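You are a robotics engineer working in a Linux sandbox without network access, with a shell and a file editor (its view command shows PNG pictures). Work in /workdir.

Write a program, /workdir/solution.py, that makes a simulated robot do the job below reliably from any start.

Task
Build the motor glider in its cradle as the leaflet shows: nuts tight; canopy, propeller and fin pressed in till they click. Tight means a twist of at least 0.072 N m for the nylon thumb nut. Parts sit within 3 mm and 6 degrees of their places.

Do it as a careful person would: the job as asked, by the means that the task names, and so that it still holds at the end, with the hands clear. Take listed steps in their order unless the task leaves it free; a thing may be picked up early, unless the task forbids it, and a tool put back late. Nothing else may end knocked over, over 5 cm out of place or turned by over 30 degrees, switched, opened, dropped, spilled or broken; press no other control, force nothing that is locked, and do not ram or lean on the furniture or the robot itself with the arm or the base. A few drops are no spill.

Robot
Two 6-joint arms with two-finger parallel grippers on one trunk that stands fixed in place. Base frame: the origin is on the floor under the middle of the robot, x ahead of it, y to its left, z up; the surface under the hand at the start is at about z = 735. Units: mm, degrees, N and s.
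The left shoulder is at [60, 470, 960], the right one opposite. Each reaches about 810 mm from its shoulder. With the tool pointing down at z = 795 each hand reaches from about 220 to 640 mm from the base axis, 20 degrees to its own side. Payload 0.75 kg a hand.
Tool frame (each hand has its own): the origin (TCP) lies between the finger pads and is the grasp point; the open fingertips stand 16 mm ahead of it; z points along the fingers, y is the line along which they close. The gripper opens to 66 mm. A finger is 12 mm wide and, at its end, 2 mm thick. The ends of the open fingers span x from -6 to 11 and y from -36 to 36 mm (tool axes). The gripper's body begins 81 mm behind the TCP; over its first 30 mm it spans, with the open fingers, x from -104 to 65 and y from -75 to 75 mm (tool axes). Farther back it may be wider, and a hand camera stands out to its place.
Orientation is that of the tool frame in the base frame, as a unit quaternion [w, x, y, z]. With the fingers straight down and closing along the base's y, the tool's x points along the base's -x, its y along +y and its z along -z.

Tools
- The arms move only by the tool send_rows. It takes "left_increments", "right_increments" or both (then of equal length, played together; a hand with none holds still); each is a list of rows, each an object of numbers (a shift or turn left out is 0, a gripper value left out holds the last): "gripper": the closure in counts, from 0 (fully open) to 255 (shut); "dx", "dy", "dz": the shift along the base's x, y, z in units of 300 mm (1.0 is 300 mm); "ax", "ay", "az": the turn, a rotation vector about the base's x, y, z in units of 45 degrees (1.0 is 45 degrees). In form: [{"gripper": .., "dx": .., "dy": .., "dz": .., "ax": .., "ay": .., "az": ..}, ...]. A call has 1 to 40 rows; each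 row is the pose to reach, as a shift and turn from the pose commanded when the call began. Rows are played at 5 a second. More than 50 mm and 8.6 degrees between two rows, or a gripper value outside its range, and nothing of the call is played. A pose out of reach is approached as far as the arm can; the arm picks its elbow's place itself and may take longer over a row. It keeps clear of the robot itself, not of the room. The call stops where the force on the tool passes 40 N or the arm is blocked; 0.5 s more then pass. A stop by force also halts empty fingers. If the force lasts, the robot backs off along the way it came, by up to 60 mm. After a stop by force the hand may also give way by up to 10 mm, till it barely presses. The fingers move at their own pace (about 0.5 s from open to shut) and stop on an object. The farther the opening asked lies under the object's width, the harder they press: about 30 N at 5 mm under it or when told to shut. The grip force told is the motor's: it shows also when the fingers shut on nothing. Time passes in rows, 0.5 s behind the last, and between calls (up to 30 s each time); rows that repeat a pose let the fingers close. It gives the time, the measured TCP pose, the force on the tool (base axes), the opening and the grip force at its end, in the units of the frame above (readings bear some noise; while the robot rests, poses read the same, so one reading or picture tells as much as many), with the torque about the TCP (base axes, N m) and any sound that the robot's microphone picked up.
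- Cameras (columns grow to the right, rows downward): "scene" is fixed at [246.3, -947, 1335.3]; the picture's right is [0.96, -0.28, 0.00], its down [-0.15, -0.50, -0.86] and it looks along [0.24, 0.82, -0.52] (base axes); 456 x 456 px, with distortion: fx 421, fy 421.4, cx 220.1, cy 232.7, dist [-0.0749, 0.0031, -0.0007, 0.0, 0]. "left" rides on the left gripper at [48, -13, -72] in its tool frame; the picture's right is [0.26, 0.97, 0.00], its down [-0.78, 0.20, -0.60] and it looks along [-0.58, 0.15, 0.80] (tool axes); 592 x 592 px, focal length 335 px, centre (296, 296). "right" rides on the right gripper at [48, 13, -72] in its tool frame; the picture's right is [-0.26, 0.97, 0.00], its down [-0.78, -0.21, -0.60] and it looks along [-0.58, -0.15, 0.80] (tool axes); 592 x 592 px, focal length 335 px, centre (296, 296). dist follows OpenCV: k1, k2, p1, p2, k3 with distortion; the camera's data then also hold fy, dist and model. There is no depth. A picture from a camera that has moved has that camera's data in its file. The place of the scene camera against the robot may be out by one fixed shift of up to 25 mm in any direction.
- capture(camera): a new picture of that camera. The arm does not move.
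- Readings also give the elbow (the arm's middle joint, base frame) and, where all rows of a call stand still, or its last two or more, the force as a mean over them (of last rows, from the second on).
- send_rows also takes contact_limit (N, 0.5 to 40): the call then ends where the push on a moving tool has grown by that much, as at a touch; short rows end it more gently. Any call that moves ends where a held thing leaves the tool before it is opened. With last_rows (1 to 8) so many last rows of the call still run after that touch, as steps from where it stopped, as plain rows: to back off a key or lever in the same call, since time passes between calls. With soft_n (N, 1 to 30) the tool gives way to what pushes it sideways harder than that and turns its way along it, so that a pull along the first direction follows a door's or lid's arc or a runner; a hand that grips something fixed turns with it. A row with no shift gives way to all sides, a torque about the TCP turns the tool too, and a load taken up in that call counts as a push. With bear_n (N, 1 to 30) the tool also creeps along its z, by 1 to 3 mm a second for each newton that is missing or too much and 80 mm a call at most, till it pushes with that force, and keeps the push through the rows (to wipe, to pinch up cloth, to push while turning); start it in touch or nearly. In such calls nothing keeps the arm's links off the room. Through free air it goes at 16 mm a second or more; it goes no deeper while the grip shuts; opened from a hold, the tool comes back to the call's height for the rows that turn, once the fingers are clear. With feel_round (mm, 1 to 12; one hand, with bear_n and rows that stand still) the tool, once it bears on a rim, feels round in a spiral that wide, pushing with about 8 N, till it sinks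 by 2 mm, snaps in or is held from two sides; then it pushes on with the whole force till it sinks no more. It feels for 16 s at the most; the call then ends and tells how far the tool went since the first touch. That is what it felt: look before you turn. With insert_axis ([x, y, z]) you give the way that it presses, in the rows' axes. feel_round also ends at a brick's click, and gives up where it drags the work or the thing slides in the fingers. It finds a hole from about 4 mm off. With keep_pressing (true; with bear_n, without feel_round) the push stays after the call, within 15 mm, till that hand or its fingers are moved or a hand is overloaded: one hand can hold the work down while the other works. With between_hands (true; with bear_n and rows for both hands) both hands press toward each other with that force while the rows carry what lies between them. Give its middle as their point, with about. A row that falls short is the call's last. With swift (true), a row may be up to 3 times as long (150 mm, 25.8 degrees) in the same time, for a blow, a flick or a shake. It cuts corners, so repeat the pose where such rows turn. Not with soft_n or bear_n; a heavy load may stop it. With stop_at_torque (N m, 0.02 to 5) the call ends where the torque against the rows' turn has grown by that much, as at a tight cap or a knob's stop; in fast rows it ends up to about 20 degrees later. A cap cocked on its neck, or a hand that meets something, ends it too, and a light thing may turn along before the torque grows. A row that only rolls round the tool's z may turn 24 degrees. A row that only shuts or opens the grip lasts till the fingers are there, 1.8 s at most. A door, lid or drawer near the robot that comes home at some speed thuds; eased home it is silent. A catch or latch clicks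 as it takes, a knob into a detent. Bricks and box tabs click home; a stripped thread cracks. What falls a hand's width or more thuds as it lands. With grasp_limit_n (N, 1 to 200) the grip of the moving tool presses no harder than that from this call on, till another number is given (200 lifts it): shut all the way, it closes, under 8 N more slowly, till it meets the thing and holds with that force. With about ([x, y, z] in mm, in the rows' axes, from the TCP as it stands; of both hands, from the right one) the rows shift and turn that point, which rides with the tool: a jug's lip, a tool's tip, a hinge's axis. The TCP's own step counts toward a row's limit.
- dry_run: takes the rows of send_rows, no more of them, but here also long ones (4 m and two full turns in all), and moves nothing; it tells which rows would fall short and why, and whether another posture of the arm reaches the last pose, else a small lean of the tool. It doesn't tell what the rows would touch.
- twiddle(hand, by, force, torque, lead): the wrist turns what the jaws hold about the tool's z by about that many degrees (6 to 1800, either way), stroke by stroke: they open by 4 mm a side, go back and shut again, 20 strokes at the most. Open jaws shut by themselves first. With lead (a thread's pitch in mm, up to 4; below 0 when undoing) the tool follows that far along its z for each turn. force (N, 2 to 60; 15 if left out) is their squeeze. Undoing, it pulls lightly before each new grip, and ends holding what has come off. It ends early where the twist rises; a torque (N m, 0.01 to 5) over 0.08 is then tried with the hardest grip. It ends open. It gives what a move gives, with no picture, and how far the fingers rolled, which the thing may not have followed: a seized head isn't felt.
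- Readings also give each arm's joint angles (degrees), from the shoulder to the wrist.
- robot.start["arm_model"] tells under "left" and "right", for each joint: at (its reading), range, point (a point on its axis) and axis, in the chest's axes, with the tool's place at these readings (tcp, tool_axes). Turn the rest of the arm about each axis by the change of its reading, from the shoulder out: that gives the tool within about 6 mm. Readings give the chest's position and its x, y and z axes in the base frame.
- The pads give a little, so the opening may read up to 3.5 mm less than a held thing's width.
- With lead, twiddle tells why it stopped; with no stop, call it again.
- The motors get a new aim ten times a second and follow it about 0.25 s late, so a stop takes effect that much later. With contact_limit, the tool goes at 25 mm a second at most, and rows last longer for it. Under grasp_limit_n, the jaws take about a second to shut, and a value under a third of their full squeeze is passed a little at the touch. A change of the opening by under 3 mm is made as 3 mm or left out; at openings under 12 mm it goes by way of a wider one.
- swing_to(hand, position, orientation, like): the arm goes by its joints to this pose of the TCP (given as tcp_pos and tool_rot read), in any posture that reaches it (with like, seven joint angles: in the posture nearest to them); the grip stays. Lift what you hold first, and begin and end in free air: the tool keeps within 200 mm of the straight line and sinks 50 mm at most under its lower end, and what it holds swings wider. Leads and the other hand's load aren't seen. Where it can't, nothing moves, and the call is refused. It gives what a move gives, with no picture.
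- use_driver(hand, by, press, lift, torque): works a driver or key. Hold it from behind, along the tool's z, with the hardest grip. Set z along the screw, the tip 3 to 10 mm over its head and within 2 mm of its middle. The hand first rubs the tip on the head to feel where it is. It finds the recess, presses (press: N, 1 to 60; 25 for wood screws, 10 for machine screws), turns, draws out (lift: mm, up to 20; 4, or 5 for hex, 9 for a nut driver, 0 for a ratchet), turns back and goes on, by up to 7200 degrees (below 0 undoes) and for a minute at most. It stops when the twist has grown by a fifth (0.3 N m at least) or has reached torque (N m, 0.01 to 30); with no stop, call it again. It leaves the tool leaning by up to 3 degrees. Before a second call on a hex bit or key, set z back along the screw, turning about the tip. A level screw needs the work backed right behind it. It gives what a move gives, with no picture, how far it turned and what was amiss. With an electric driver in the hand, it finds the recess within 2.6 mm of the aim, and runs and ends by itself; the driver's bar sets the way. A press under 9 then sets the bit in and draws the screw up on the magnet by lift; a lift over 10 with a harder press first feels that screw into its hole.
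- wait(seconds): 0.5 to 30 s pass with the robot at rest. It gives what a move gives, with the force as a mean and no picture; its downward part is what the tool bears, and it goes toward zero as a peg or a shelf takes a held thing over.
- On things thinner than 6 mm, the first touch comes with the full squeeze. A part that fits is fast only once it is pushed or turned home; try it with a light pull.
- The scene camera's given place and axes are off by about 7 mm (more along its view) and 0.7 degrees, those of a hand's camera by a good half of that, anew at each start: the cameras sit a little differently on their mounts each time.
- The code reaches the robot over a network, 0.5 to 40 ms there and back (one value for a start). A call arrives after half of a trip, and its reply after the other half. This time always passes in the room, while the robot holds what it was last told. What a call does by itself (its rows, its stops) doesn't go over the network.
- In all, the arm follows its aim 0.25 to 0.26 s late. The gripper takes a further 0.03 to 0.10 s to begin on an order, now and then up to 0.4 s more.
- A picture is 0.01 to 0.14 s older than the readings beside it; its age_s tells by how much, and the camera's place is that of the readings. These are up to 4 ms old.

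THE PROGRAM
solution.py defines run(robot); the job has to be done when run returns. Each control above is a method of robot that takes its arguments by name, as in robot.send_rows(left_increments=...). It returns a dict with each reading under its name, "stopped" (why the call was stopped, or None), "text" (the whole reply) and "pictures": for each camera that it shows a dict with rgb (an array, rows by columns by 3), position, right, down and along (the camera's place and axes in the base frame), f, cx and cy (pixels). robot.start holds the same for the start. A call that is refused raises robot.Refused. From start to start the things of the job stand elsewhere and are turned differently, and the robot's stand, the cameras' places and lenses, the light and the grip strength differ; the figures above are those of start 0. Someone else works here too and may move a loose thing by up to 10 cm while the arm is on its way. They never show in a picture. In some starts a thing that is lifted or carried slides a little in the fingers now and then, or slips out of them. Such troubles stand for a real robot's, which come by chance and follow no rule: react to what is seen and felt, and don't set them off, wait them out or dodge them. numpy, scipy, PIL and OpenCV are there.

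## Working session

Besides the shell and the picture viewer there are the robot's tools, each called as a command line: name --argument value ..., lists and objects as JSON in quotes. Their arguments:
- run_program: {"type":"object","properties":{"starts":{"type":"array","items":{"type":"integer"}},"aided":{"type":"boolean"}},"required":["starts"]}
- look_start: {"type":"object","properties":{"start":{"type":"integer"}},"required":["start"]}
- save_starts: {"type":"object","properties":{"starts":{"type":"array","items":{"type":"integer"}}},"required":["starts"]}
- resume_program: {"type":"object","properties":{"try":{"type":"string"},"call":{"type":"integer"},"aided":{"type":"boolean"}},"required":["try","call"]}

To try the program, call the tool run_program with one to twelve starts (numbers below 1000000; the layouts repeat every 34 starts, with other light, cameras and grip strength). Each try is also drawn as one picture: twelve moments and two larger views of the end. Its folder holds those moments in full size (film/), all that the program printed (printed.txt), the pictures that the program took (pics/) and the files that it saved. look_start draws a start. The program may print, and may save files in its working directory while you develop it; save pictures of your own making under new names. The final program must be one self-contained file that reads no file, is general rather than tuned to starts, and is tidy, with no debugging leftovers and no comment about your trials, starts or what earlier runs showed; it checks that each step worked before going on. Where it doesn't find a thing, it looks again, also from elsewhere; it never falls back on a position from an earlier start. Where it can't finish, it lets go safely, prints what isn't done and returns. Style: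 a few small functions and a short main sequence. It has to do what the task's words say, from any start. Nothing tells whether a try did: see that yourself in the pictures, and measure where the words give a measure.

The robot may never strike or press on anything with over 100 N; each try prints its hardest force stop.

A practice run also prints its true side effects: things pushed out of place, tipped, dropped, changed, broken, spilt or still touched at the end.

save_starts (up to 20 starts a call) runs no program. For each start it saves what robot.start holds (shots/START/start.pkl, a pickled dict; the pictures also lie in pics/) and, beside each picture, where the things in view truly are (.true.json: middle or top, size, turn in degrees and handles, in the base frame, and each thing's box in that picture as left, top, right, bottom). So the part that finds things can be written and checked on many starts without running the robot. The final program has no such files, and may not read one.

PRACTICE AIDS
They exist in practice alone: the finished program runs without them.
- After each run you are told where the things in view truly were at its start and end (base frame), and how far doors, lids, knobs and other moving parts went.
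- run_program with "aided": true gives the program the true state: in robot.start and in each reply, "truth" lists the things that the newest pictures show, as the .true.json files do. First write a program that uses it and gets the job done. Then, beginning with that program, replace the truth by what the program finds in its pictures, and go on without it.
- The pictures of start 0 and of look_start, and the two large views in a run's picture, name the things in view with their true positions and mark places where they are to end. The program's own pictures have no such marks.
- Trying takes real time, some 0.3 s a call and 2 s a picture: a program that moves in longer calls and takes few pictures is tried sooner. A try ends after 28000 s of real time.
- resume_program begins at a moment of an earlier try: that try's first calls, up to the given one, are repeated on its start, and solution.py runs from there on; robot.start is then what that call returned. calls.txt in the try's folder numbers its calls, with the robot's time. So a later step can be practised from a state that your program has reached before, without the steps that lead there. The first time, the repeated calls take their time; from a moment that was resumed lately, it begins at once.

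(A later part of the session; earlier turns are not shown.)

```bash
cd /workdir; cat src/c_view.py
```

```text
from b_model import *  #DEV


# ---------------------------------------------------------------- pictures

def quality(fit):
    """The share of a fitted outline that lies on edges of the picture."""
    return fit[2] / (fit[3] + 10)


class Patch:
    """A patch of a picture, to be matched with silhouettes; what is hidden doesn't count against them."""

    def __init__(self, hull, hidden):
        margin = int(np.ptp(hull, axis=0).max() / 2) + 8
        self.corner, (width, height) = hull.min(0).astype(int) - margin, np.ptp(hull, axis=0).astype(int) + 2 * margin
        self.mask = np.zeros((height, width), 'u1')
        self.mask = self.drawn(hull)
        outside = np.pad(hidden, margin, constant_values=True)[self.corner[1] + margin:, self.corner[0] + margin:]
        self.open = ~outside[:height, :width] | self.mask
        self.centre = self.centre_of(self.mask)

    def drawn(self, pixels):
        hull = cv2.convexHull(np.clip((pixels - self.corner) * 8, -1e5, 1e5).round().astype('i4'))
        return cv2.fillConvexPoly(np.zeros(self.mask.shape, 'u1'), hull, 1, shift=3) > 0

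    def centre_of(self, mask):
        moments = cv2.moments(mask.view('u1'))
        return self.corner + np.array([moments['m10'], moments['m01']]) / max(moments['m00'], 1)

    def match(self, pixels):
        """How well the hull of some pixels covers the patch, the share of it that is in sight, and how far it lies off."""
        whole = self.drawn(pixels)
        seen = whole & self.open
        return np.sum(seen & self.mask) / np.sum(seen | self.mask), seen.sum() / max(whole.sum(), 1), self.centre_of(seen) - self.centre


class View:
    """A picture with the pose of its camera and the things that may hide others in it."""

    def __init__(self, picture, camera):
        self.rgb = cv2.GaussianBlur(picture['rgb'].astype('f4'), (0, 0), 0.7)
        self.focal, self.centre = picture['f'], np.array([picture['cx'], picture['cy']]) - 0.5
        self.size = self.rgb.shape[0]
        self.camera, self.hand = camera, None

    @staticmethod
    def planned(camera):
        """A blank view, to work out what a hand's camera would see."""
        return View(dict(rgb=np.zeros((592, 1, 3)), f=335, cx=296, cy=296), camera)

    def project(self, points):
        local = apply(inv(self.camera), points)
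        return local[..., :2] / np.maximum(local[..., 2:], 1.0) * self.focal + self.centre

    def rays(self, pixels):
        return unit(np.c_[(pixels - self.centre) / self.focal, np.ones(len(pixels))]) @ self.camera[:3, :3].T

    def on_level(self, pixels, height):
        rays = self.rays(np.atleast_2d(pixels))
        return self.camera[:3, 3] + rays * ((height - self.camera[2, 3]) / np.minimum(rays[:, 2:], -1e-3))

    def inside(self, pixels, margin):
        return np.all((pixels > margin) & (pixels < self.size - 1 - margin), -1)

    def colours(self, pixels):
        return cv2.remap(self.rgb, pixels.astype('f4'), None, cv2.INTER_LINEAR, borderMode=cv2.BORDER_REPLICATE)

    def depths(self, pixels, shape, frame):
        """For each solid of the shape, how far away it is behind each pixel."""
        eye, rays = apply(inv(frame), self.camera[:3, 3]), self.rays(pixels) @ frame[:3, :3]
        return np.array([solid.hit(eye, rays) for solid in shape.solids])

    def across(self, points, tangents):
        """Pixels of edge points, and the unit steps in the picture that lead outward across the edge."""
        pixels = self.project(points)
        along = unit(self.project(points + 0.1 * tangents) - pixels)
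        return pixels, np.c_[-along[:, 1], along[:, 0]]

    def samples(self, shape, frame, others, spacing=4.0):
        """Points on the shape's edges that are in plain sight, in its own frame, with their tangents and tints."""
        eye, found = apply(inv(frame), self.camera[:3, 3]), [np.zeros((0, 11))]
        for index, item in enumerate(shape.solids + shape.marks):
            for a, b in item.outline(eye) if item.tint is not None else ():
                count = int(min(norm(np.subtract(*self.project(apply(frame, (a, b))))) / spacing + 0.6, 150))
                shares = (np.arange(count)[:, None] + 0.5) / max(count, 1)
                found.append(np.c_[a + shares * (b - a), np.tile(np.r_[unit(b - a), item.tint, index, norm(b - a)], (count, 1))])
        found = np.vstack(found)
        found = found[self.inside(self.project(apply(frame, found[:, :3])), 4) & (apply(inv(self.camera) @ frame, found[:, :3])[:, 2] > 5)]
        pixels, outward = self.across(apply(frame, found[:, :3]), found[:, 3:6] @ frame[:3, :3].T)
        away, owner = norm(found[:, :3] - eye, axis=1), found[:, 9].astype(int)
        keep = self.depths(pixels, shape, frame).min(0) > away - 1.5
        beyond = self.depths(pixels + 2 * outward, shape, frame)
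        for index, solid in enumerate(shape.solids):
            alike = [i for i, other in enumerate(shape.solids) if other.tint == solid.tint or other.tint is None]
            keep &= (owner != index) | np.isinf(beyond[alike].min(0))
        for (other, place), side in itertools.product(others, (-3, 3)):
            keep &= self.depths(pixels + side * outward, other, place).min(0) > away - 0.5
        return found[keep, :3], found[keep, 3:6], found[keep, 6:9]

    def edges(self, pixels, outward, tints, reach):
        """Along each outward step, where the best edge of the right tint lies (nan where there is none)."""
        steps, along = np.arange(-reach - 3, reach + 3.1, 0.5), outward[:, ::-1] * (1, -1)
        lines = pixels[:, None] + steps[:, None] * outward[:, None]
        colours = sum(self.colours(lines + side * along[:, None]) for side in (-1.2, 0, 1.2)) / 3
        logs = np.log(colours + 12)
        contrast = np.einsum('ijk,ik->ij', logs[:, 2:-10] - logs[:, 10:-2], tints)
        slope = norm(colours[:, 6:-4] - colours[:, 4:-6], axis=2)
        before, here, after = slope[:, :-2], slope[:, 1:-1], slope[:, 2:]
        offsets = steps[6:-6]
        score = np.where((here >= before) & (here > after) & (here > 4) & (contrast > 0.1), np.minimum(contrast, 0.7), 0)
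        score *= np.exp(-(offsets / reach) ** 2)
        rows, best = np.arange(len(pixels)), score.argmax(1)
        before, here, after = before[rows, best], here[rows, best], after[rows, best]
        exact = offsets[best] + 0.25 * (after - before) / np.maximum(2 * here - before - after, 1e-6)
        return np.where(score[rows, best] > 0, exact, np.nan)

    def contrasts(self, shape, frame, shifts):
        """How well the shape's outline stands out with the shape shifted along its own axes by each of these."""
        points, tangents, tints = self.samples(shape, frame, ())
        if len(points) < 6:
            return np.zeros(len(shifts))
        _, outward = self.across(apply(frame, points), tangents @ frame[:3, :3].T)
        pixels = self.project(apply(frame, points + shifts[:, None]))
        inner, outer = [np.log(self.colours(pixels + side * outward) + 12) for side in (-4, 4)]
        return np.clip(np.sum((inner - outer) * tints, 2), 0, 0.5).mean(1)

    def fit(self, shape, frame, doubt, others=(), reaches=(8, 4, 2), about=None):
        """Moves a shape from a guessed pose until its edges lie on the picture's.

        doubt is the guess's covariance for a step about the given point. Returns the pose, its covariance, the number
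        of edge points that agree and the number that should be in sight.
        """
        about, guess = frame[:3, 3] if about is None else about, frame
        prior = weight = inv(doubt)
        agree = np.zeros(0, bool)
        for reach in reaches:
            points, tangents, tints = self.samples(shape, frame, others)
            if len(points) < 6:
                return guess, doubt, 0, len(points)
            pixels, outward = self.across(apply(frame, points), tangents @ frame[:3, :3].T)
            offsets = self.edges(pixels, outward, tints, reach)
            seen = np.isfinite(offsets)
            targets = pixels + outward * np.nan_to_num(offsets)[:, None]
            for scale in np.maximum(reach * np.array([1, 0.5, 0.35, 0.25]), 0.6):
                world, done = apply(frame, points), between(guess, frame, about)
                pixels, local = self.project(world), apply(inv(self.camera), world)
                miss = np.sum((pixels - targets) * outward, 1)
                pull = np.c_[outward, -np.sum(outward * local[:, :2], 1) / local[:, 2]] * self.focal / local[:, 2:] @ self.camera[:3, :3].T
                slopes = np.c_[pull, np.radians(np.cross(world - about - done[:3], pull))]
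                trust = seen / (1 + (miss / scale) ** 2) ** 2 / max(reach / 2, 1) ** 2
                weight = slopes.T @ (slopes * trust[:, None]) + prior
                frame = moved(frame, -np.linalg.solve(weight, slopes.T @ (trust * miss) + prior @ done), about + done[:3])
            agree = seen & (np.abs(miss) < 1.2)
        return frame, inv(weight), int(agree.sum()), len(agree)

    def seek(self, shape, frames, shifts):
        """Of some poses, each shifted by each of some steps, the one at which the shape's outline stands out best."""
        scores = np.array([self.contrasts(shape, frame, shifts @ frame[:3, :3]) for frame in frames])
        best, shift = np.unravel_index(scores.argmax(), scores.shape)
        return moved(frames[best], shifts[shift])

    def cover(self, things):
        """The pixels behind which these things lie, with a margin."""
        coarse = np.argwhere(np.ones((self.size // 4,) * 2))[:, ::-1] * 4 + 1.5
        hit = np.any([np.isfinite(self.depths(coarse, *thing).min(0)) for thing in things], 0).reshape(self.size // 4, -1)
        return cv2.dilate(np.kron(hit, np.ones((4, 4), 'u1')), np.ones((5, 5), 'u1')) > 0

    def patches(self, shade, blocked, bridge):
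        """Outlines of compact patches in a map, bridging gaps that wide, each cut out at the level where its border is sharpest."""
        shade, found, kept = cv2.morphologyEx(np.where(blocked, 0, shade), cv2.MORPH_CLOSE, cv2.getStructuringElement(2, (bridge, bridge))), [], []
        slope = np.hypot(*np.gradient(shade)) * (cv2.dilate(blocked.astype('u1'), np.ones((3, 3), 'u1')) == 0)
        for level in np.arange(0.2, 2.2, 0.1):
            for border in cv2.findContours((shade > level).astype('u1'), cv2.RETR_LIST, cv2.CHAIN_APPROX_NONE)[0]:
                hull = cv2.convexHull(border)[:, 0].astype('f4')
                if -cv2.contourArea(border, True) > max(40, 0.6 * cv2.contourArea(hull)):
                    found.append((slope[border[:, 0, 1], border[:, 0, 0]].mean(), hull))
        for sharpness, hull in sorted(found, key=lambda entry: -entry[0]):
            if sharpness > 0.03 and all(cv2.intersectConvexConvex(hull, other)[0] < 0.6 * max(map(cv2.contourArea, (hull, other))) for other in kept):
                kept.append(hull)
        return kept

    def board_mask(self):
        red, green, blue = np.moveaxis(cv2.GaussianBlur(self.rgb, (0, 0), 1.0) + 2, 2, 0)
        return (blue > 1.25 * red) & (blue < 3.4 * red) & (green > 1.1 * red) & (blue > 1.08 * green) & (blue < 1.85 * green) & (blue > 40)

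    def grid_lines(self):
        """Pixels on the middle of the board's thin pale lines, and the lines' directions there."""
        mask = cv2.erode(self.board_mask().astype('u1'), np.ones((9, 9), 'u1')) > 0
        if mask.sum() < 500:
            return np.zeros((0, 2)), np.zeros((0, 2))
        smooth = cv2.GaussianBlur(np.log(self.rgb[..., 0] + self.rgb[..., 1] + 10), (0, 0), 1.2)
        dx, dy = cv2.Sobel(smooth, -1, 1, 0) / 8, cv2.Sobel(smooth, -1, 0, 1) / 8
        xx, xy, yy = [cv2.GaussianBlur(cv2.Sobel(a, -1, i, 1 - i) / 8, (0, 0), 0.6) for a, i in ((dx, 1), (dx, 0), (dy, 0))]
        strength = np.hypot((xx - yy) / 2, xy)
        crest = np.maximum(strength - (xx + yy) / 2, 0) * mask
        cos2, sin2, total = [cv2.GaussianBlur(a * crest, (0, 0), 3) for a in ((yy - xx) / 2, -xy, strength)]
        nx, ny = np.cos(np.arctan2(sin2, cos2) / 2), np.sin(np.arctan2(sin2, cos2) / 2)
        bend = xx * nx * nx + 2 * xy * nx * ny + yy * ny * ny
        shift = -(dx * nx + dy * ny) / np.minimum(bend, -1e-6)
        on = mask & (bend < -3.5 * np.median(np.abs(bend[mask]))) & (np.abs(shift) < 0.55) & (np.hypot(cos2, sin2) > 0.7 * total)
        _, labels, boxes, _ = cv2.connectedComponentsWithStats(cv2.dilate(on.astype('u1'), np.ones((3, 3), 'u1')))
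        on &= (np.hypot(boxes[:, 2], boxes[:, 3]) > 14)[labels]
        return np.argwhere(on)[:, ::-1] + shift[on][:, None] * np.c_[nx[on], ny[on]], np.c_[-ny[on], nx[on]]

    def find_board(self, landmarks, doubt, hand):
        """Corrects a camera pose that is far off by the outlines of the board and the big things on it.

        Returns the pose's covariance, or None where they don't fit.
        """
        sparse = np.argwhere(np.ones((self.size // 10,) * 2))[:, ::-1] * 10
        sparse = sparse[(self.rays(sparse)[:, 2] < -0.4) & (self.rgb[sparse[:, 1], sparse[:, 0]].max(1) > 60)]
        votes, spots = np.where(self.board_mask()[sparse[:, 1], sparse[:, 0]], 1, -0.5), self.on_level(sparse, 0)
        shifts, eye, tries = np.arange(-250, 251, 5), self.camera[:3, 3], []
        for turn in range(-12, 13, 4):
            turned_spots = (spots - eye) @ rot(turn * Z).T + eye
            on_x, on_y = [1.0 * (np.abs(turned_spots[:, i] + shifts[:, None]) < BOARD_HALF[i]) for i in (0, 1)]
            scores = on_x * votes @ on_y.T
            i, j = np.unravel_index(scores.argmax(), scores.shape)
            tries.append((scores[i, j], np.array([shifts[i], shifts[j], 0, 0, 0, turn])))
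        fits, step = [], max(tries, key=lambda entry: entry[0])[1]
        below = apply(inv(moved(self.camera, step)), np.r_[eye[:2] + step[:2], 0])
        for tilt in ((0, 0), (3, 3), (3, -3), (-3, 3), (-3, -3)):
            camera = moved(self.camera, step)
            camera = moved(camera, np.r_[0, 0, 0, tilt, 0], apply(camera, below))
            frame, sure, agree, expected = self.fit(landmarks, self.camera @ inv(camera), doubt, [hand], (32, 20, 12, 6, 3, 2), eye)
            fits.append((agree, expected, frame, sure))
        agree, expected, frame, sure = max(fits, key=lambda entry: entry[0])
        self.camera = inv(frame) @ self.camera
        return 4 * sure + spread(1, 1, 1, 0.2, 0.2, 0.2) if agree > max(150, 0.7 * expected) else None

    def fit_grid(self, doubt):
        """Refines the camera's pose from the grid; returns the weight of that measurement, or None if there is none."""
        pixels, directions = self.grid_lines()
        steep = self.rays(pixels)[:, 2] < -0.3
        pixels, directions, guess = pixels[steep], directions[steep], self.camera
        if len(pixels) < 100:
            return None
        planes = unit(np.cross(self.rays(pixels), self.rays(pixels + directions)))
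        axes = (np.abs(planes[:, 1]) < np.abs(planes[:, 0])).astype(int)
        straight = np.abs(planes[np.arange(len(axes)), axes]) < 0.12
        pixels, along = pixels[straight], np.eye(3)[axes[straight]]
        for scale in (8, 5, 3, 2, 1, 1, 0.6, 0.6):
            rays, spots = self.rays(pixels), self.on_level(pixels, 0)
            for i, lines in enumerate(GRID):
                spots[:, i] = np.where(along[:, i], spots[:, i], lines[np.abs(spots[:, i, None] - lines).argmin(1)])
            planes = np.cross(spots - self.camera[:3, 3], along)
            gain = self.focal / norm((planes @ self.camera[:3, :3])[:, :2], axis=1) / (rays @ self.camera[:3, 2])
            miss = gain * np.sum(planes * rays, 1)
            slopes = gain[:, None] * np.c_[np.cross(rays, along), np.radians(np.cross(rays, planes))]
            weighted = slopes.T / (1 + (miss / scale) ** 2) ** 2 / 4
            self.camera = moved(self.camera, -np.linalg.solve(weighted @ slopes + inv(doubt) / 4, weighted @ miss + inv(doubt) / 4 @ between(guess, self.camera)))
        agree = np.abs(miss) < 1.2
        return weighted @ slopes + inv(doubt) / 4 if agree.sum() > 80 and agree.mean() > 0.6 else None
```

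```bash
cd /workdir; cat src/d_arm.py src/e_kit.py
```

```text
from c_view import *  #DEV


# ---------------------------------------------------------------- the arms

UPPER_ARM, FOREARM, HAND = np.array([59.55, 0.0, 300.0]), 300.0, 199.8
LOWEST, HIGHEST = np.array([-120, -90, 18, -150, 12, -166]), np.array([120, 66, 160, 150, 120, 166])
STICTION = np.array([0.23, 0.42, 0.3, 0.07, 0.07, 0.07])
STIFFNESS = np.radians([43, 265, 227, 78, 37, 10.4]) * 1000
SCATTER = spread(0.8, 0.8, 0.8, 0.25, 0.25, 0.25)


def tool_for(joints):
    """The tool's pose, from the shoulder."""
    upper = rot(joints[0] * Z) @ rot(joints[1] * Y)
    fore = upper @ rot(joints[2] * Y)
    hand = fore @ rot(joints[3] * Z) @ rot(joints[4] * Y) @ rot(joints[5] * Z)
    return pose(upper @ UPPER_ARM + FOREARM * fore[:, 2] + HAND * hand[:, 2], hand)


def joints_for(tools):
    """Joint angles for one or many tool poses; out of reach the arm is stretched toward them."""
    wrist = tools[..., :3, 3] - HAND * tools[..., :3, 2]
    (x, y, z), far, upper, crook = np.moveaxis(wrist, -1, 0), norm(wrist, axis=-1), norm(UPPER_ARM), np.arctan2(*UPPER_ARM[::2])
    waist = np.arctan2(y, x)
    shoulder = np.arctan2(np.hypot(x, y), z) - np.arccos(np.clip((far ** 2 + upper ** 2 - FOREARM ** 2) / (2 * upper * far), -1, 1)) - crook
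    elbow = np.arccos(np.clip((far ** 2 - upper ** 2 - FOREARM ** 2) / (2 * upper * FOREARM), -1, 1)) + crook
    (cw, cp), (sw, sp) = np.cos([waist, shoulder + elbow])[..., None], np.sin([waist, shoulder + elbow])[..., None]
    out, side, up = cw * tools[..., 0, :3] + sw * tools[..., 1, :3], cw * tools[..., 1, :3] - sw * tools[..., 0, :3], tools[..., 2, :3]
    down, along = cp * out - sp * up, sp * out + cp * up
    return np.degrees(np.stack([waist, shoulder, elbow, np.arctan2(side[..., 2], down[..., 2]), np.arccos(np.clip(along[..., 2], -1, 1)),
                                np.arctan2(along[..., 1], -along[..., 0])], -1))


def strain(joints, slack=0):
    """How awkward a posture is: it grows near the joints' ends and as the arm stretches, and is inf out of reach."""
    spare = np.minimum(joints - LOWEST, HIGHEST - joints).min(-1) + slack
    return np.where(spare > 0, 8 / (np.abs(spare) + 4) + (np.maximum(52 - joints[..., 2], 0) / 12) ** 2, np.inf)


def slopes(function, values, about=None):
    """How the pose that a function gives changes with each of its values."""
    here = function(values)
    return np.array([between(here, function(values + step), about) for step in 0.01 * np.eye(len(values))]).T / 0.01


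def subdivided(path, shift=32.0, turn=7.0):
    """A path of joint angles in steps that move the tool by no more than these."""
    result = []
    for start, end in zip(path, path[1:]):
        tools = [tool_for(joints) for joints in np.linspace(start, end, 7)]
        steps = np.array([between(a, b) for a, b in zip(tools, tools[1:])])
        count = 6 * max(norm(steps[:, :3], axis=1).max() / shift, norm(steps[:, 3:], axis=1).max() / turn)
        result += list(np.linspace(start, end, int(count) + 2)[1:])
    return np.array(result)


def as_rows(steps):
    return [dict(zip(('dx', 'dy', 'dz', 'ax', 'ay', 'az'), step)) for step in (np.array(steps) / (300, 300, 300, 45, 45, 45)).tolist()]


def camera_of(picture):
    return pose(picture['position'], np.array([picture['right'], picture['down'], picture['along']]).T)


class Arm:
    """One arm with its hand and camera. It learns how its readings differ from where the hand truly is."""

    def __init__(self, robot, side):
        self.robot, self.side = robot, side
        self.shoulder = np.add(robot.start['chest position'], robot.start['arm_model'][side]['point'][1])
        self.rest = np.array([-8 if side == 'left' else 8, -8, 95, 0, 85, 0])
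        self.errors = np.zeros(24)
        self.error_doubt = spread(40, 40, 8, 0.7, 0.7, 0.7, 0.7, 0.7, 0.7, 3, 3, 3, 1, 1, 1, 0.4, 0.4, 0.4, *np.sqrt(np.diag(SCATTER)))
        self.read(robot.start)
        self.mount = self.nominal_mount = inv(tool_for(self.joints)) @ pose(-self.shoulder) @ camera_of(robot.start['pictures'][side])
        self.mount_quality, self.looked_from, self.located = 0, self.joints, False
        self.load = self.hold = self.aim = self.mat_colour = None

    def read(self, reply):
        w, *axis = reply[self.side + '_tool_rot']
        turn = 2 * np.degrees(np.arctan2(norm(axis), w)) * unit(np.array(axis))
        self.joints = joints_for(pose(reply[self.side + '_tcp_pos'] - self.shoulder, turn))
        self.gap, self.squeeze = reply[self.side + '_finger_gap'], reply[self.side + '_grip_force']
        self.force, self.moment = np.array(reply[self.side + '_wrist_force']), np.array(reply[self.side + '_moment'])
        self.clicked = bool(re.search('snap|click', str(reply.get('heard'))))
        return reply

    def ends(self, errors):
        """What the errors put before and behind the chain of joints; the last six hold only near the present posture."""
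        tip = errors[12:18] + errors[18:]
        return pose(self.shoulder - (520, 0, 747) + errors[:3], errors[3:6]), pose(tip[:3], tip[3:])

    def tool_at(self, joints, errors=None):
        errors = self.errors if errors is None else errors
        base, tip = self.ends(errors)
        return base @ tool_for(joints + errors[6:12]) @ tip

    def joints_at(self, tools):
        base, tip = self.ends(self.errors)
        return joints_for(inv(base) @ tools @ inv(tip)) - self.errors[6:12]

    @property
    def tool(self):
        return self.tool_at(self.joints)

    @property
    def hand(self):
        return fingers(self.gap), self.tool

    @property
    def parked(self):
        return norm(self.joints - self.rest) < 6

    @property
    def board(self):
        """The board's pose in the robot's base frame."""
        return inv(self.ends(self.errors)[0] @ pose(-self.shoulder))

    def board_moved(self, shift, roughness=1.0):
        """Allows for a move of the board that is known only roughly."""
        levers = np.zeros((24, 3))
        levers[:2, :2], levers[:3, 2], levers[5, 2] = np.eye(2), np.radians(np.cross(Z, self.ends(self.errors)[0][:3, 3])), 1
        self.errors[:3] -= shift
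        self.error_doubt = self.error_doubt + levers @ spread(*roughness * np.array([20, 15, 3])) @ levers.T

    # ------------------------------------------------------------ seeing

    def capture(self):
        return self.robot.capture(camera=self.side)['pictures'][self.side]

    def camera_at(self, errors):
        return self.tool_at(self.joints, errors) @ self.mount

    def look(self, picture=None, landmarks=None):
        """Takes a picture, and improves the arm's calibration by what it shows of the board."""
        picture = picture or self.capture()
        kept = np.r_[np.ones(18), np.full(6, 0.97 * np.exp(-norm(self.joints - self.looked_from) / 40))]
        self.errors, self.error_doubt, self.looked_from = kept * self.errors, np.outer(kept, kept) * self.error_doubt, self.joints
        self.error_doubt[18:, 18:] += (1 - kept[-1] ** 2) * SCATTER
        view, change = View(picture, self.camera_at(self.errors)), slopes(self.camera_at, self.errors)
        doubt = change @ self.error_doubt @ change.T + SCATTER
        if landmarks and (np.diag(doubt)[:3].max() > 7 ** 2 or np.diag(doubt)[3:].max() > 1.5 ** 2):
            doubt = view.find_board(landmarks, doubt, (fingers(self.gap - 6), self.tool))
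        weight = view.fit_grid(doubt) if doubt is not None and self.mount_quality else None
        self.located = weight is not None
        if self.located:
            self.mat_colour = np.median(np.log(view.rgb[view.board_mask()] + 8), 0)
            self.calibrate(view.camera, inv(weight) + SCATTER / 100)
        view.camera, view.hand = self.camera_at(self.errors), self.hand
        return view

    def calibrate(self, camera, doubt):
        """Fits the errors to a pose that the camera is measured to have."""
        before = self.errors
        for _ in range(3):
            change = slopes(self.camera_at, self.errors)
            gain = self.error_doubt @ change.T @ inv(change @ self.error_doubt @ change.T + doubt)
            self.errors = before + gain @ (between(self.camera_at(self.errors), camera) + change @ (self.errors - before))
        self.error_doubt = self.error_doubt - gain @ change @ self.error_doubt
        self.error_doubt = (self.error_doubt + self.error_doubt.T) / 2

    def find_fingers(self, picture):
        """Measures where the camera sits on the hand, unless an earlier picture showed the fingers better."""
        view, shape, shifts, fits = View(picture, self.nominal_mount), fingers(self.gap), corners(*3 * [np.linspace(-9, 9, 13)]), []
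        scores = view.contrasts(shape, pose(), shifts)
        for _ in range(6):
            shift = shifts[scores.argmax()]
            scores[norm(shifts - shift, axis=1) < 3] = 0
            fits.append(view.fit(shape, pose(shift), spread(4, 4, 4, 0.4, 0.4, 0.4), reaches=(6, 4, 2)))
        best = max(fits, key=quality)
        note('fingers', best[2:], between(pose(), best[0]))  #DEV
        if quality(best) > max(0.8, self.mount_quality + 0.02):
            self.mount, self.mount_quality = inv(best[0]) @ self.nominal_mount, quality(best)

    # ------------------------------------------------------------ moving

    def holds(self):
        least = self.width / 4 if self.load.foam else self.width - 4.5
        return self.squeeze > 1 and least < self.gap < self.width + 3

    def rows(self, steps, gap=None, **options):
        """Sends shifts and turns from the pose last commanded, and gives the reason if the call was stopped."""
        rows = as_rows(steps)
        for row, opening in zip(rows, () if gap is None else np.broadcast_to(gap, len(rows))):
            row['gripper'] = int(np.clip((66.2 - opening) / 0.2612, 0, 255)) if opening else 255
        try:
            reply = self.read(self.robot.send_rows(**{self.side + '_increments': rows}, **options))
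        except self.robot.Refused as refusal:
            raise Trouble(str(refusal)) from None
        if self.aim is not None:
            self.aim = tool_for(self.joints) if reply['stopped'] else moved(self.aim, steps[-1])
        if self.load is not None and self.load.clicks and self.clicked:
            self.load.clicked = True
        return reply['stopped'] or ''

    def step(self, steps, gap=None, **options):
        """Plays rows to their end. Foam that gives in the grip is reported as lost; then the rest is sent again."""
        start = tool_for(self.joints) if self.aim is None else self.aim
        stopped = self.rows(steps, gap, **options)
        if 'left the tool' in stopped and (self.load is None or self.holds()):
            rest, row = np.array([between(tool_for(self.joints), moved(start, step)) for step in steps]), int(re.search(r'\d+', stopped)[0])
            done = min(range(max(row - 3, 1), row + 1), key=lambda index: norm(rest[index - 1]))
            if done < len(rest):
                self.step(rest[done:], gap)
        elif stopped and 'reach' not in stopped and 'short' not in stopped:
            raise Trouble(stopped)

    def send(self, aims, gap=None, touching=False):
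        """Sends joint angles. In free air the arm is taken to be where it was last sent; in touch its aim is kept track of."""
        start = tool_for(self.joints) if self.aim is None else self.aim
        self.aim = start if touching else None
        self.step([between(start, tool_for(aim)) for aim in aims], gap)

    def play(self, path, gap=None):
        """Goes through joint angles from where the arm is now, a little ahead of them to overcome friction."""
        lead = STICTION * np.tanh(np.diff(np.vstack([self.joints, path]), axis=0) / 0.1)
        self.send(np.vstack([path + lead, path[-1] + lead[-1], path[-1]]), gap)

    def follow(self, path, gap=None):
        """Goes along a path of any length through free air."""
        path = subdivided([self.joints, *path])
        while len(path):
            turns = [norm(rotvec(tool_for(joints) @ inv(tool_for(self.joints)))) for joints in path[:36]]
            count = int(np.sum(np.maximum.accumulate(turns) < 150))
            self.play(path[:count], gap)
            path = path[count:]
            path = subdivided([self.joints, *path], 40, 8) if len(path) else path

    def glide(self, goal, gap=None):
        """Goes to a tool pose near by on a straight line."""
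        start, change = self.tool, between(self.tool, goal)
        count = int(max(norm(change[:3]) / 10, norm(change[3:]) / 5)) + 1
        path = self.joints_at(np.array([moved(start, change * share) for share in np.linspace(0, 1, count + 1)[1:]]))
        path[:, 2] = np.maximum(path[:, 2], 17)
        self.play(path, gap)

    def close_in(self, goal, straight, way=Z, gap=None):
        """Backs off and comes to a pose, on a straight line for the last stretch.

        The joints always arrive from the same side, so friction shifts them alike each time and a repeat makes up for it.
        """
        axes = self.ends(self.errors)[0][:3, :3]
        step, way = (between(self.tool, goal).reshape(2, 3) @ axes).ravel(), way @ axes
        aside = rot(self.joints[0] * Z) @ (-9, 8, 14) + 8 * (way - way[2] * Z)
        clear, top = max(straight + step[:3] @ way, 0) * way, step + np.r_[straight * way + aside, 0, 0, 0]
        start = np.r_[clear, 0, 0, 0]
        count = int(max(norm((top - start)[:3]) / 20, norm(top[3:]) / 4)) + 2
        rows = [start] * (1 + int(norm(clear) / 10)) if clear.any() else []
        rows = [row * (index + 1) / len(rows) for index, row in enumerate(rows)] + [*np.linspace(start, top, count)[1:], top, top]
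        rows += [top - np.r_[share * aside, 0, 0, 0] for share in (0.3, 0.55, 0.8)]
        rows += [step + np.r_[height * way, 0, 0, 0] for height in np.linspace(straight, 0, int(straight / 3) + 2)]
        self.step(rows, gap)

    def miss(self, goal, point):
        """How far a point that rides with the tool is from its mark at the goal, and how far the tool is turned."""
        return between(goal, self.tool, point)

    def pushing(self, tool, force, point):
        """The joint angles to aim for so that the tool, if it is held up at a pose, pushes with a force at a point."""
        joints = self.joints_at(tool)
        return joints + np.degrees(slopes(self.tool_at, joints, point)[:3].T @ force) / STIFFNESS

    def push(self, goal, force, point, rows=4):
        start, end = self.joints if self.aim is None else joints_for(self.aim), self.pushing(goal, force, point)
        count = max(rows, len(subdivided([start, end], 25, 5)))
        self.send([*np.linspace(start, end, count + 1)[1:], end], touching=True)

    def relax(self):
        """Takes back whatever the arm aims beyond where it is."""
        if self.aim is not None:
            self.send(subdivided([joints_for(self.aim), self.joints], 15, 3))

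    def grip(self, gap, force=200):
        self.step([np.zeros(6)], gap, grasp_limit_n=force)
from d_arm import *  #DEV


# ---------------------------------------------------------------- the parts and how to hold them

SKEWS = list(itertools.product((0, -15, 15, -30, 30), (0, -12, 12)))
# Ranges of the logarithms of red to green, of green and of blue to green, each less that of the board's mat.
WHITISH = (0.15, -0.7, -0.45), (0.55, 2, -0.1)
HUES = dict(battery=((0.1, -1.2, -3), (0.72, 2, -0.72)), receiver=((0, -3, -0.4), (0.5, -0.45, 0.04)), servo=((-1, -3, 0.06), (0.25, 0.3, 1)),
            canopy=((-0.2, -3, -0.09), (0.24, -0.55, 0.2)), fin=((0.75, -2, -0.45), (2, 0, 0)), nut=((0.54, -1.2, -1.05), (1.15, 0.3, -0.44)),
            propeller=WHITISH, tailplane=WHITISH, wing=WHITISH)


def askew(tools, swing, tilt):
    """Tool poses swung about the upright and tilted sideways; a loose part lines up with the fingers as they shut."""
    result = pose(turn=swing * Z) @ tools @ moved(pose(), (0, 0, 0, tilt, 0, 0), PINCH)
    result[..., :3, 3] += (tools - result)[..., :3, :] @ np.r_[PINCH, 1]
    return result


def pinches(point, axis, width, leans, cost=0.0):
    """Tool poses in a part's frame that close along an axis on a point, each with the width held and a cost."""
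    result = []
    for lean, across in itertools.product(leans, (axis, -axis)):
        along = rot(lean * axis) @ (X if axis[2] else -Z)
        turn = np.c_[np.cross(across, along), across, along]
        result.append((pose(point - turn @ PINCH, turn), width, cost))
    return result


def box_pinches(size, high):
    result = pinches(high * Z, X, size[0], range(-55, 56, 5)) + pinches(high * Z, Y, size[1], range(-55, 56, 5), 0.3)
    return result + [grip for axis, width in zip((X, Y, Z), size) for grip in pinches(size[2] / 2 * Z, axis, width, range(0, 360, 15), 1)]


def rests(shape):
    """The poses in which a shape lies on a level top at the origin, the upright one first."""
    planes, result = ConvexHull(shape.points).equations, []
    heights = -(planes[:, :3] @ shape.middle + planes[:, 3])
    for down in (-Z, X, -X, Y, -Y, Z):
        best = np.argmin(heights + 1000 * (planes[:, :3] @ down < 0.95))
        axis = np.cross(planes[best, :3], -Z)
        turn = rot(angle(planes[best, :3], -Z) * (unit(axis) if norm(axis) > 1e-6 else Y))
        result.append(pose(heights[best] * Z - turn @ shape.middle, turn))
    return result


class Part:
    """A piece of the kit. Its seat is in the fuselage's frame; it goes in against its way, and over its depth.

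    Twins are the turns that leave it looking the same. Foam gives under the fingers.
    """

    def __init__(self, name, shape, seat, depth, grips, twins=1, home=None, way=Z, clicks=False, foam=False, squeeze=200, drops=False):
        self.name, self.shape, self.seat, self.depth, self.way, self.clicks = name, shape, pose(seat), depth, way, clicks
        self.grips, self.widths, self.costs = map(np.array, zip(*grips))
        self.twins = np.array([pose(turn=turn * Z) for turn in np.arange(twins) * 360 / twins])
        self.rests, self.cloud = rests(shape), shape.cloud(6)
        self.hue, self.vivid = HUES[name], name in ('battery', 'servo', 'nut')
        self.crown = np.array([0, -5, shape.high[2]])
        self.home, self.foam, self.squeeze, self.drops = home, foam, squeeze, drops
        self.frame, self.source, self.lost_at, self.clicked, self.done = home, home, None, False, False

    def lose(self, place):
        self.frame, self.lost_at = None, place


def kit():
    """The parts in the leaflet's order."""
    leans = range(-55, 56, 5)
    battery, receiver = Shape([Solid(bevelled(16, 44, 20, 1.5), YELLOW)]), Shape([Solid(bevelled(14, 22, 20, 1.5), DARK)])
    parts = [Part('battery', battery, (0, 136, 54), 10, box_pinches((16, 44, 20), 15), 2),
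             Part('receiver', receiver, (0, 96, 54), 10, box_pinches((14, 22, 20), 15), 2)]
    grips = pinches((0, 5, 15), X, 11, range(-55, 11, 5)) + pinches(15 * Z, Y, 22, leans) + box_pinches((11, 22, 20), 15)[92:]
    parts += [Part('servo', servo_shape(), (0, y, 54), 10, grips) for y in (-39, -71)]
    grips = [grip for y, z in ((0, 6), (-18, 6), (16, 6), (-34, 6), (28, 5), (8, 11), (-25, 11))
             for grip in pinches((0, y, z), X, 42, leans, abs(y) / 12 + (z - 6) / 3)]
    parts.append(Part('canopy', canopy_shape(), (0, 123.3, DECK), 16, grips, clicks=True))
    parts.append(Part('propeller', propeller_shape(), (0, 200, 56), 12, pinches((0, 17, -1), X, 26, range(-55, -14, 5)),
                      home=pose((2, 370, 21), 8.5 * Y), way=Y, clicks=True))
    grips = pinches(1.3 * Z, Y, 59.3, range(-15, 16, 5)) + pinches(2.4 * Z, Y, 59.3, range(-15, 16, 5), 1)
    parts.append(Part('tailplane', tailplane_shape(), (0, -176, DECK), 4, grips, home=pose((20, -285, 10)), foam=True, drops=True))
    parts.append(Part('fin', fin_shape(), (0, -176, 53), 16, pinches((0, -3, 32), X, 5, leans), home=pose((100, -385, 0)),
                      clicks=True, foam=True))
    grips = [grip for lean in range(-10, 31, 5) for grip in pinches((0, -33, 3.4 + abs(lean - 9) / 14), X, 32, [lean])]
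    parts.append(Part('wing', WING, (0, 28, 80), 20, grips, home=WING_HOME, foam=True, squeeze=7))
    grips = pinches(7.5 * Z, Y, 15.5, range(-135, 136, 5)) + pinches(6 * Z, Z, 12, range(0, 360, 15), 1)
    return parts + [Part('nut', nut_shape(), (0, y, THREAD_START), 7, grips, 24) for y in STUDS]
```

```bash
cd /workdir; cat src/f_plan.py
```

```text
from e_kit import *  #DEV


# ---------------------------------------------------------------- planning

Carry = collections.namedtuple('Carry', 'arm grip start take end last')


def room(things, points, slack=0.0):
    """The least room between some points and the things."""
    return min(shape.distance(apply(inv(frame), points), np.broadcast_to(slack, len(points))) for shape, frame in things)


def assembled(parts):
    """The fuselage with these parts in their seats."""
    shapes = [FUSELAGE] + [part.shape.at(part.seat) for part in parts]
    return Shape([solid for shape in shapes for solid in shape.solids], [mark for shape in shapes for mark in shape.marks])


class Bench:
    """The arms and what is known of the things on the table."""

    def __init__(self, robot):
        self.robot, self.arms = robot, [Arm(robot, side) for side in ('left', 'right')]
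        self.parts, self.glider, self.fuselage, self.board_home = kit(), FUSELAGE, FUSELAGE_HOME, None

    def board_place(self):
        return np.mean([arm.board[:3, 3] for arm in self.arms], 0)

    def board_distance(self):
        return self.board_place()[0]

    def set_done(self, part, done):
        part.done = done
        self.glider = assembled([part for part in self.parts if part.done])

    def things(self, but=None):
        away = [but] + [arm.load for arm in self.arms]
        lying = [(part.shape, part.frame) for part in self.parts if part not in away and not part.done and part.frame is not None]
        return [(STANDS, pose()), (self.glider, self.fuselage)] + lying

    def obstacles(self, but=None):
        return [(GROUND, pose()), (BEAM, inv(self.arms[0].board))] + self.things(but)

    def landmarks(self):
        """The big things by which the board is known."""
        shapes = [shape.at(frame) for shape, frame in self.things() if shape is self.glider or shape is WING]
        return Shape([solid for shape in shapes for solid in shape.solids], [MAT] + shapes[0].marks[:3])

    def opening(self, part, frame, hold, width):
        """How far the fingers can open round a part that lies at a frame without touching anything, or None."""
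        things, tool = self.obstacles(part), frame @ hold
        for gap in np.minimum(width + np.array([1.5, 22, 14, 7]), 66):
            points, slack = hand_cloud(gap)
            free = all(room([thing], apply(tool, points), slack) > max(gap - width, 5) / 10 for thing in things)
            if gap < width + 2 and not free:
                break
            if gap > width + 2 and free and (part.foam or room([(part.shape, inv(hold))], points) > 2):
                return gap
        return None

    def hold_costs(self, part, frames, way=Z, skew=(0, 0)):
        """How awkward each grip is for each arm with the part at each frame; inf where it is out of reach."""
        tools = askew(np.asarray(frames)[:, None] @ part.grips, *skew)
        leans = np.degrees(np.arccos(np.clip(-tools[..., 2, 2], -1, 1)))
        fair = leans < np.where(tools[..., 2, 0] > 0, 46, 56)
        costs = np.full((len(frames), len(self.arms), len(part.grips)), np.inf, 'f4')
        for index, arm in enumerate(self.arms):
            strains = [strain(arm.joints_at(pose(way * height) @ tools[fair])) for height in (0, part.depth + 8)]
            costs[:, index][fair] = (leans[fair] / 25) ** 2 + np.maximum(*strains)
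        return costs + part.costs + norm(skew) / 3

    def spots(self, part, beyond):
        """Free places for putting a part down, that far from the board's middle line or more, and how crowded each is."""
        half = norm(part.shape.high - part.shape.low) / 2
        places = corners(np.arange(-145, 130, 15), [y for y in range(-420, 421, 30) if abs(y) >= beyond], [0])
        things = self.things(part) + [(assembled(self.parts), self.fuselage)]
        free = np.min([solid.distance(apply(inv(frame), places + lift * Z)) for shape, frame in things for solid in shape.solids
                       for lift in (8, 50, 90)], 0)
        free = np.minimum(np.minimum(free, 70), (BOARD_HALF - np.abs(places[:, :2])).min(1) + 8) - half
        chosen = []
        for index in np.argsort(-free):
            if free[index] > 6 and all(norm(places[index] - places[other]) > 70 for other in chosen):
                chosen.append(index)
        return places[chosen], 25 / (free[chosen] + 10)

    def stops(self, part, rests, beyond=0):
        """Frames in which a part could be put down, and the costs of holding it there."""
        places, crowded = self.spots(part, beyond)
        frames = np.array([pose(place, turn * Z) @ rest for place in places for turn in range(0, 360, 30) for rest in rests]).reshape(-1, 4, 4)
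        return frames, self.hold_costs(part, frames) + np.repeat(crowded, 12 * len(rests))[:, None, None]

    def chain(self, part, takes, goals, stops=None):
        """The cheapest way to one of the goals, with up to two stops: its cost and its first carry, or None.

        Takes are the ways to pick the part up, as (frame, skew) with the costs of each grip; those found blocked are struck out.
        """
        (starts, first), ends = takes, len(goals[0])
        frames, costs = goals if stops is None else map(np.concatenate, zip(goals, stops))
        free = functools.cache(lambda node, grip: self.opening(part, frames[node], part.grips[grip], part.widths[grip]))
        while True:
            onward, stages = np.where(np.arange(len(frames)) < ends, 0, np.inf), []
            for _ in range(3):
                totals = costs + onward[:, None, None]
                stages.append((totals.argmin(0), costs + totals.min(0)))
                onward = np.minimum(onward, stages[-1][1].min((1, 2)) + 4)
            totals = first + totals.min(0)
            for start, arm, grip in zip(*np.unravel_index(np.argsort(totals, None)[:np.isfinite(totals).sum()], totals.shape)):
                frame, skew = starts[start]
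                take = inv(frame) @ askew(frame @ part.grips[grip], *skew)
                if self.opening(part, frame, take, part.widths[grip]):
                    break
                first[start, :, grip] = np.inf
            else:
                return None
            node = stages.pop()[0][arm, grip]
            carry, needs = Carry(self.arms[arm], grip, frame, take, frames[node], node < ends), [(node, grip)]
            while node >= ends:
                targets, finish = stages.pop()
                hold = np.unravel_index(finish[node].argmin(), finish[node].shape)
                needs += [(node, hold[1]), (targets[hold], hold[1])]
                node = targets[hold]
            blocked = [need for need in needs if not free(*need)]
            if not blocked:
                return totals[start, arm, grip], carry
            for node, grip in blocked:
                costs[node, :, grip] = np.inf

    def takes(self, part, skews=SKEWS):
        frames = part.frame @ part.twins
        return [(frame, skew) for skew in skews for frame in frames], np.concatenate([self.hold_costs(part, frames, Z, skew) for skew in skews])

    def seats(self, part):
        frames = self.fuselage @ part.seat @ part.twins
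        return frames, 2 * self.hold_costs(part, frames, part.way)

    def plan(self, part, aside=False):
        """The next carry toward a part's seat or to a place aside, by way of free places where that is much easier, or None."""
        takes, goals = self.takes(part), self.stops(part, part.rests[:1], 270) if aside else self.seats(part)
        best = self.chain(part, takes, goals)
        for rests, fair in ((part.rests[:1], 8), (part.rests[:3], 1000)):
            if best is None or (best[0] > fair and part.home is None):
                best = self.chain(part, takes, goals, self.stops(part, rests))

    def stays_in_reach(self, part):
        """Whether a part will still be easy to take when the parts before it have been built in."""
        glider, self.glider = self.glider, assembled(self.parts[:self.parts.index(part)])
        best = self.chain(part, self.takes(part, SKEWS[:1]), self.seats(part))
        self.glider = glider
        return best is not None and best[0] < 9

    def route(self, arm, goal, gap):
        """Joint angles that lead to the goal's, over whatever is in the way."""
        points = np.r_[hand_cloud(gap)[0][::4], np.zeros((0, 3)) if arm.load is None else apply(arm.hold, arm.load.cloud)]

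        def clearance(joints):
            return room(self.obstacles(), apply(arm.tool_at(joints), points))

        needed = min(20, clearance(arm.joints) - 1, clearance(goal) - 1)
        for lift in (0, 4, 8, 14, 22, 32):
            up = np.array([0, -lift, 0, 0, 0, 0])
            path = [arm.joints + up, goal + up, goal] if lift else [goal]
            over = subdivided([arm.joints + up, goal + up], 15, 6)
            if all(clearance(joints) > (20 if lift else needed) for joints in over):
                break
        return path

    def travel(self, arm, goal, gap=None):
        """Takes a hand to a pose in free air; the other hand makes way first."""
        other = self.arms[arm is self.arms[0]]
        if other.aim is None and min(norm((other.tool - tool)[:2, 3]) for tool in np.linspace(arm.tool, goal, 6)) < 400:
            self.park(other)
        joints = np.clip(arm.joints_at(goal), LOWEST - 4, HIGHEST + 4)
        arm.follow(self.route(arm, joints, arm.gap if gap is None else max(gap, arm.gap)), gap)

    def park(self, arm):
        if not arm.parked:
            arm.follow(self.route(arm, arm.rest, 66), 66 if arm.load is None else None)
```

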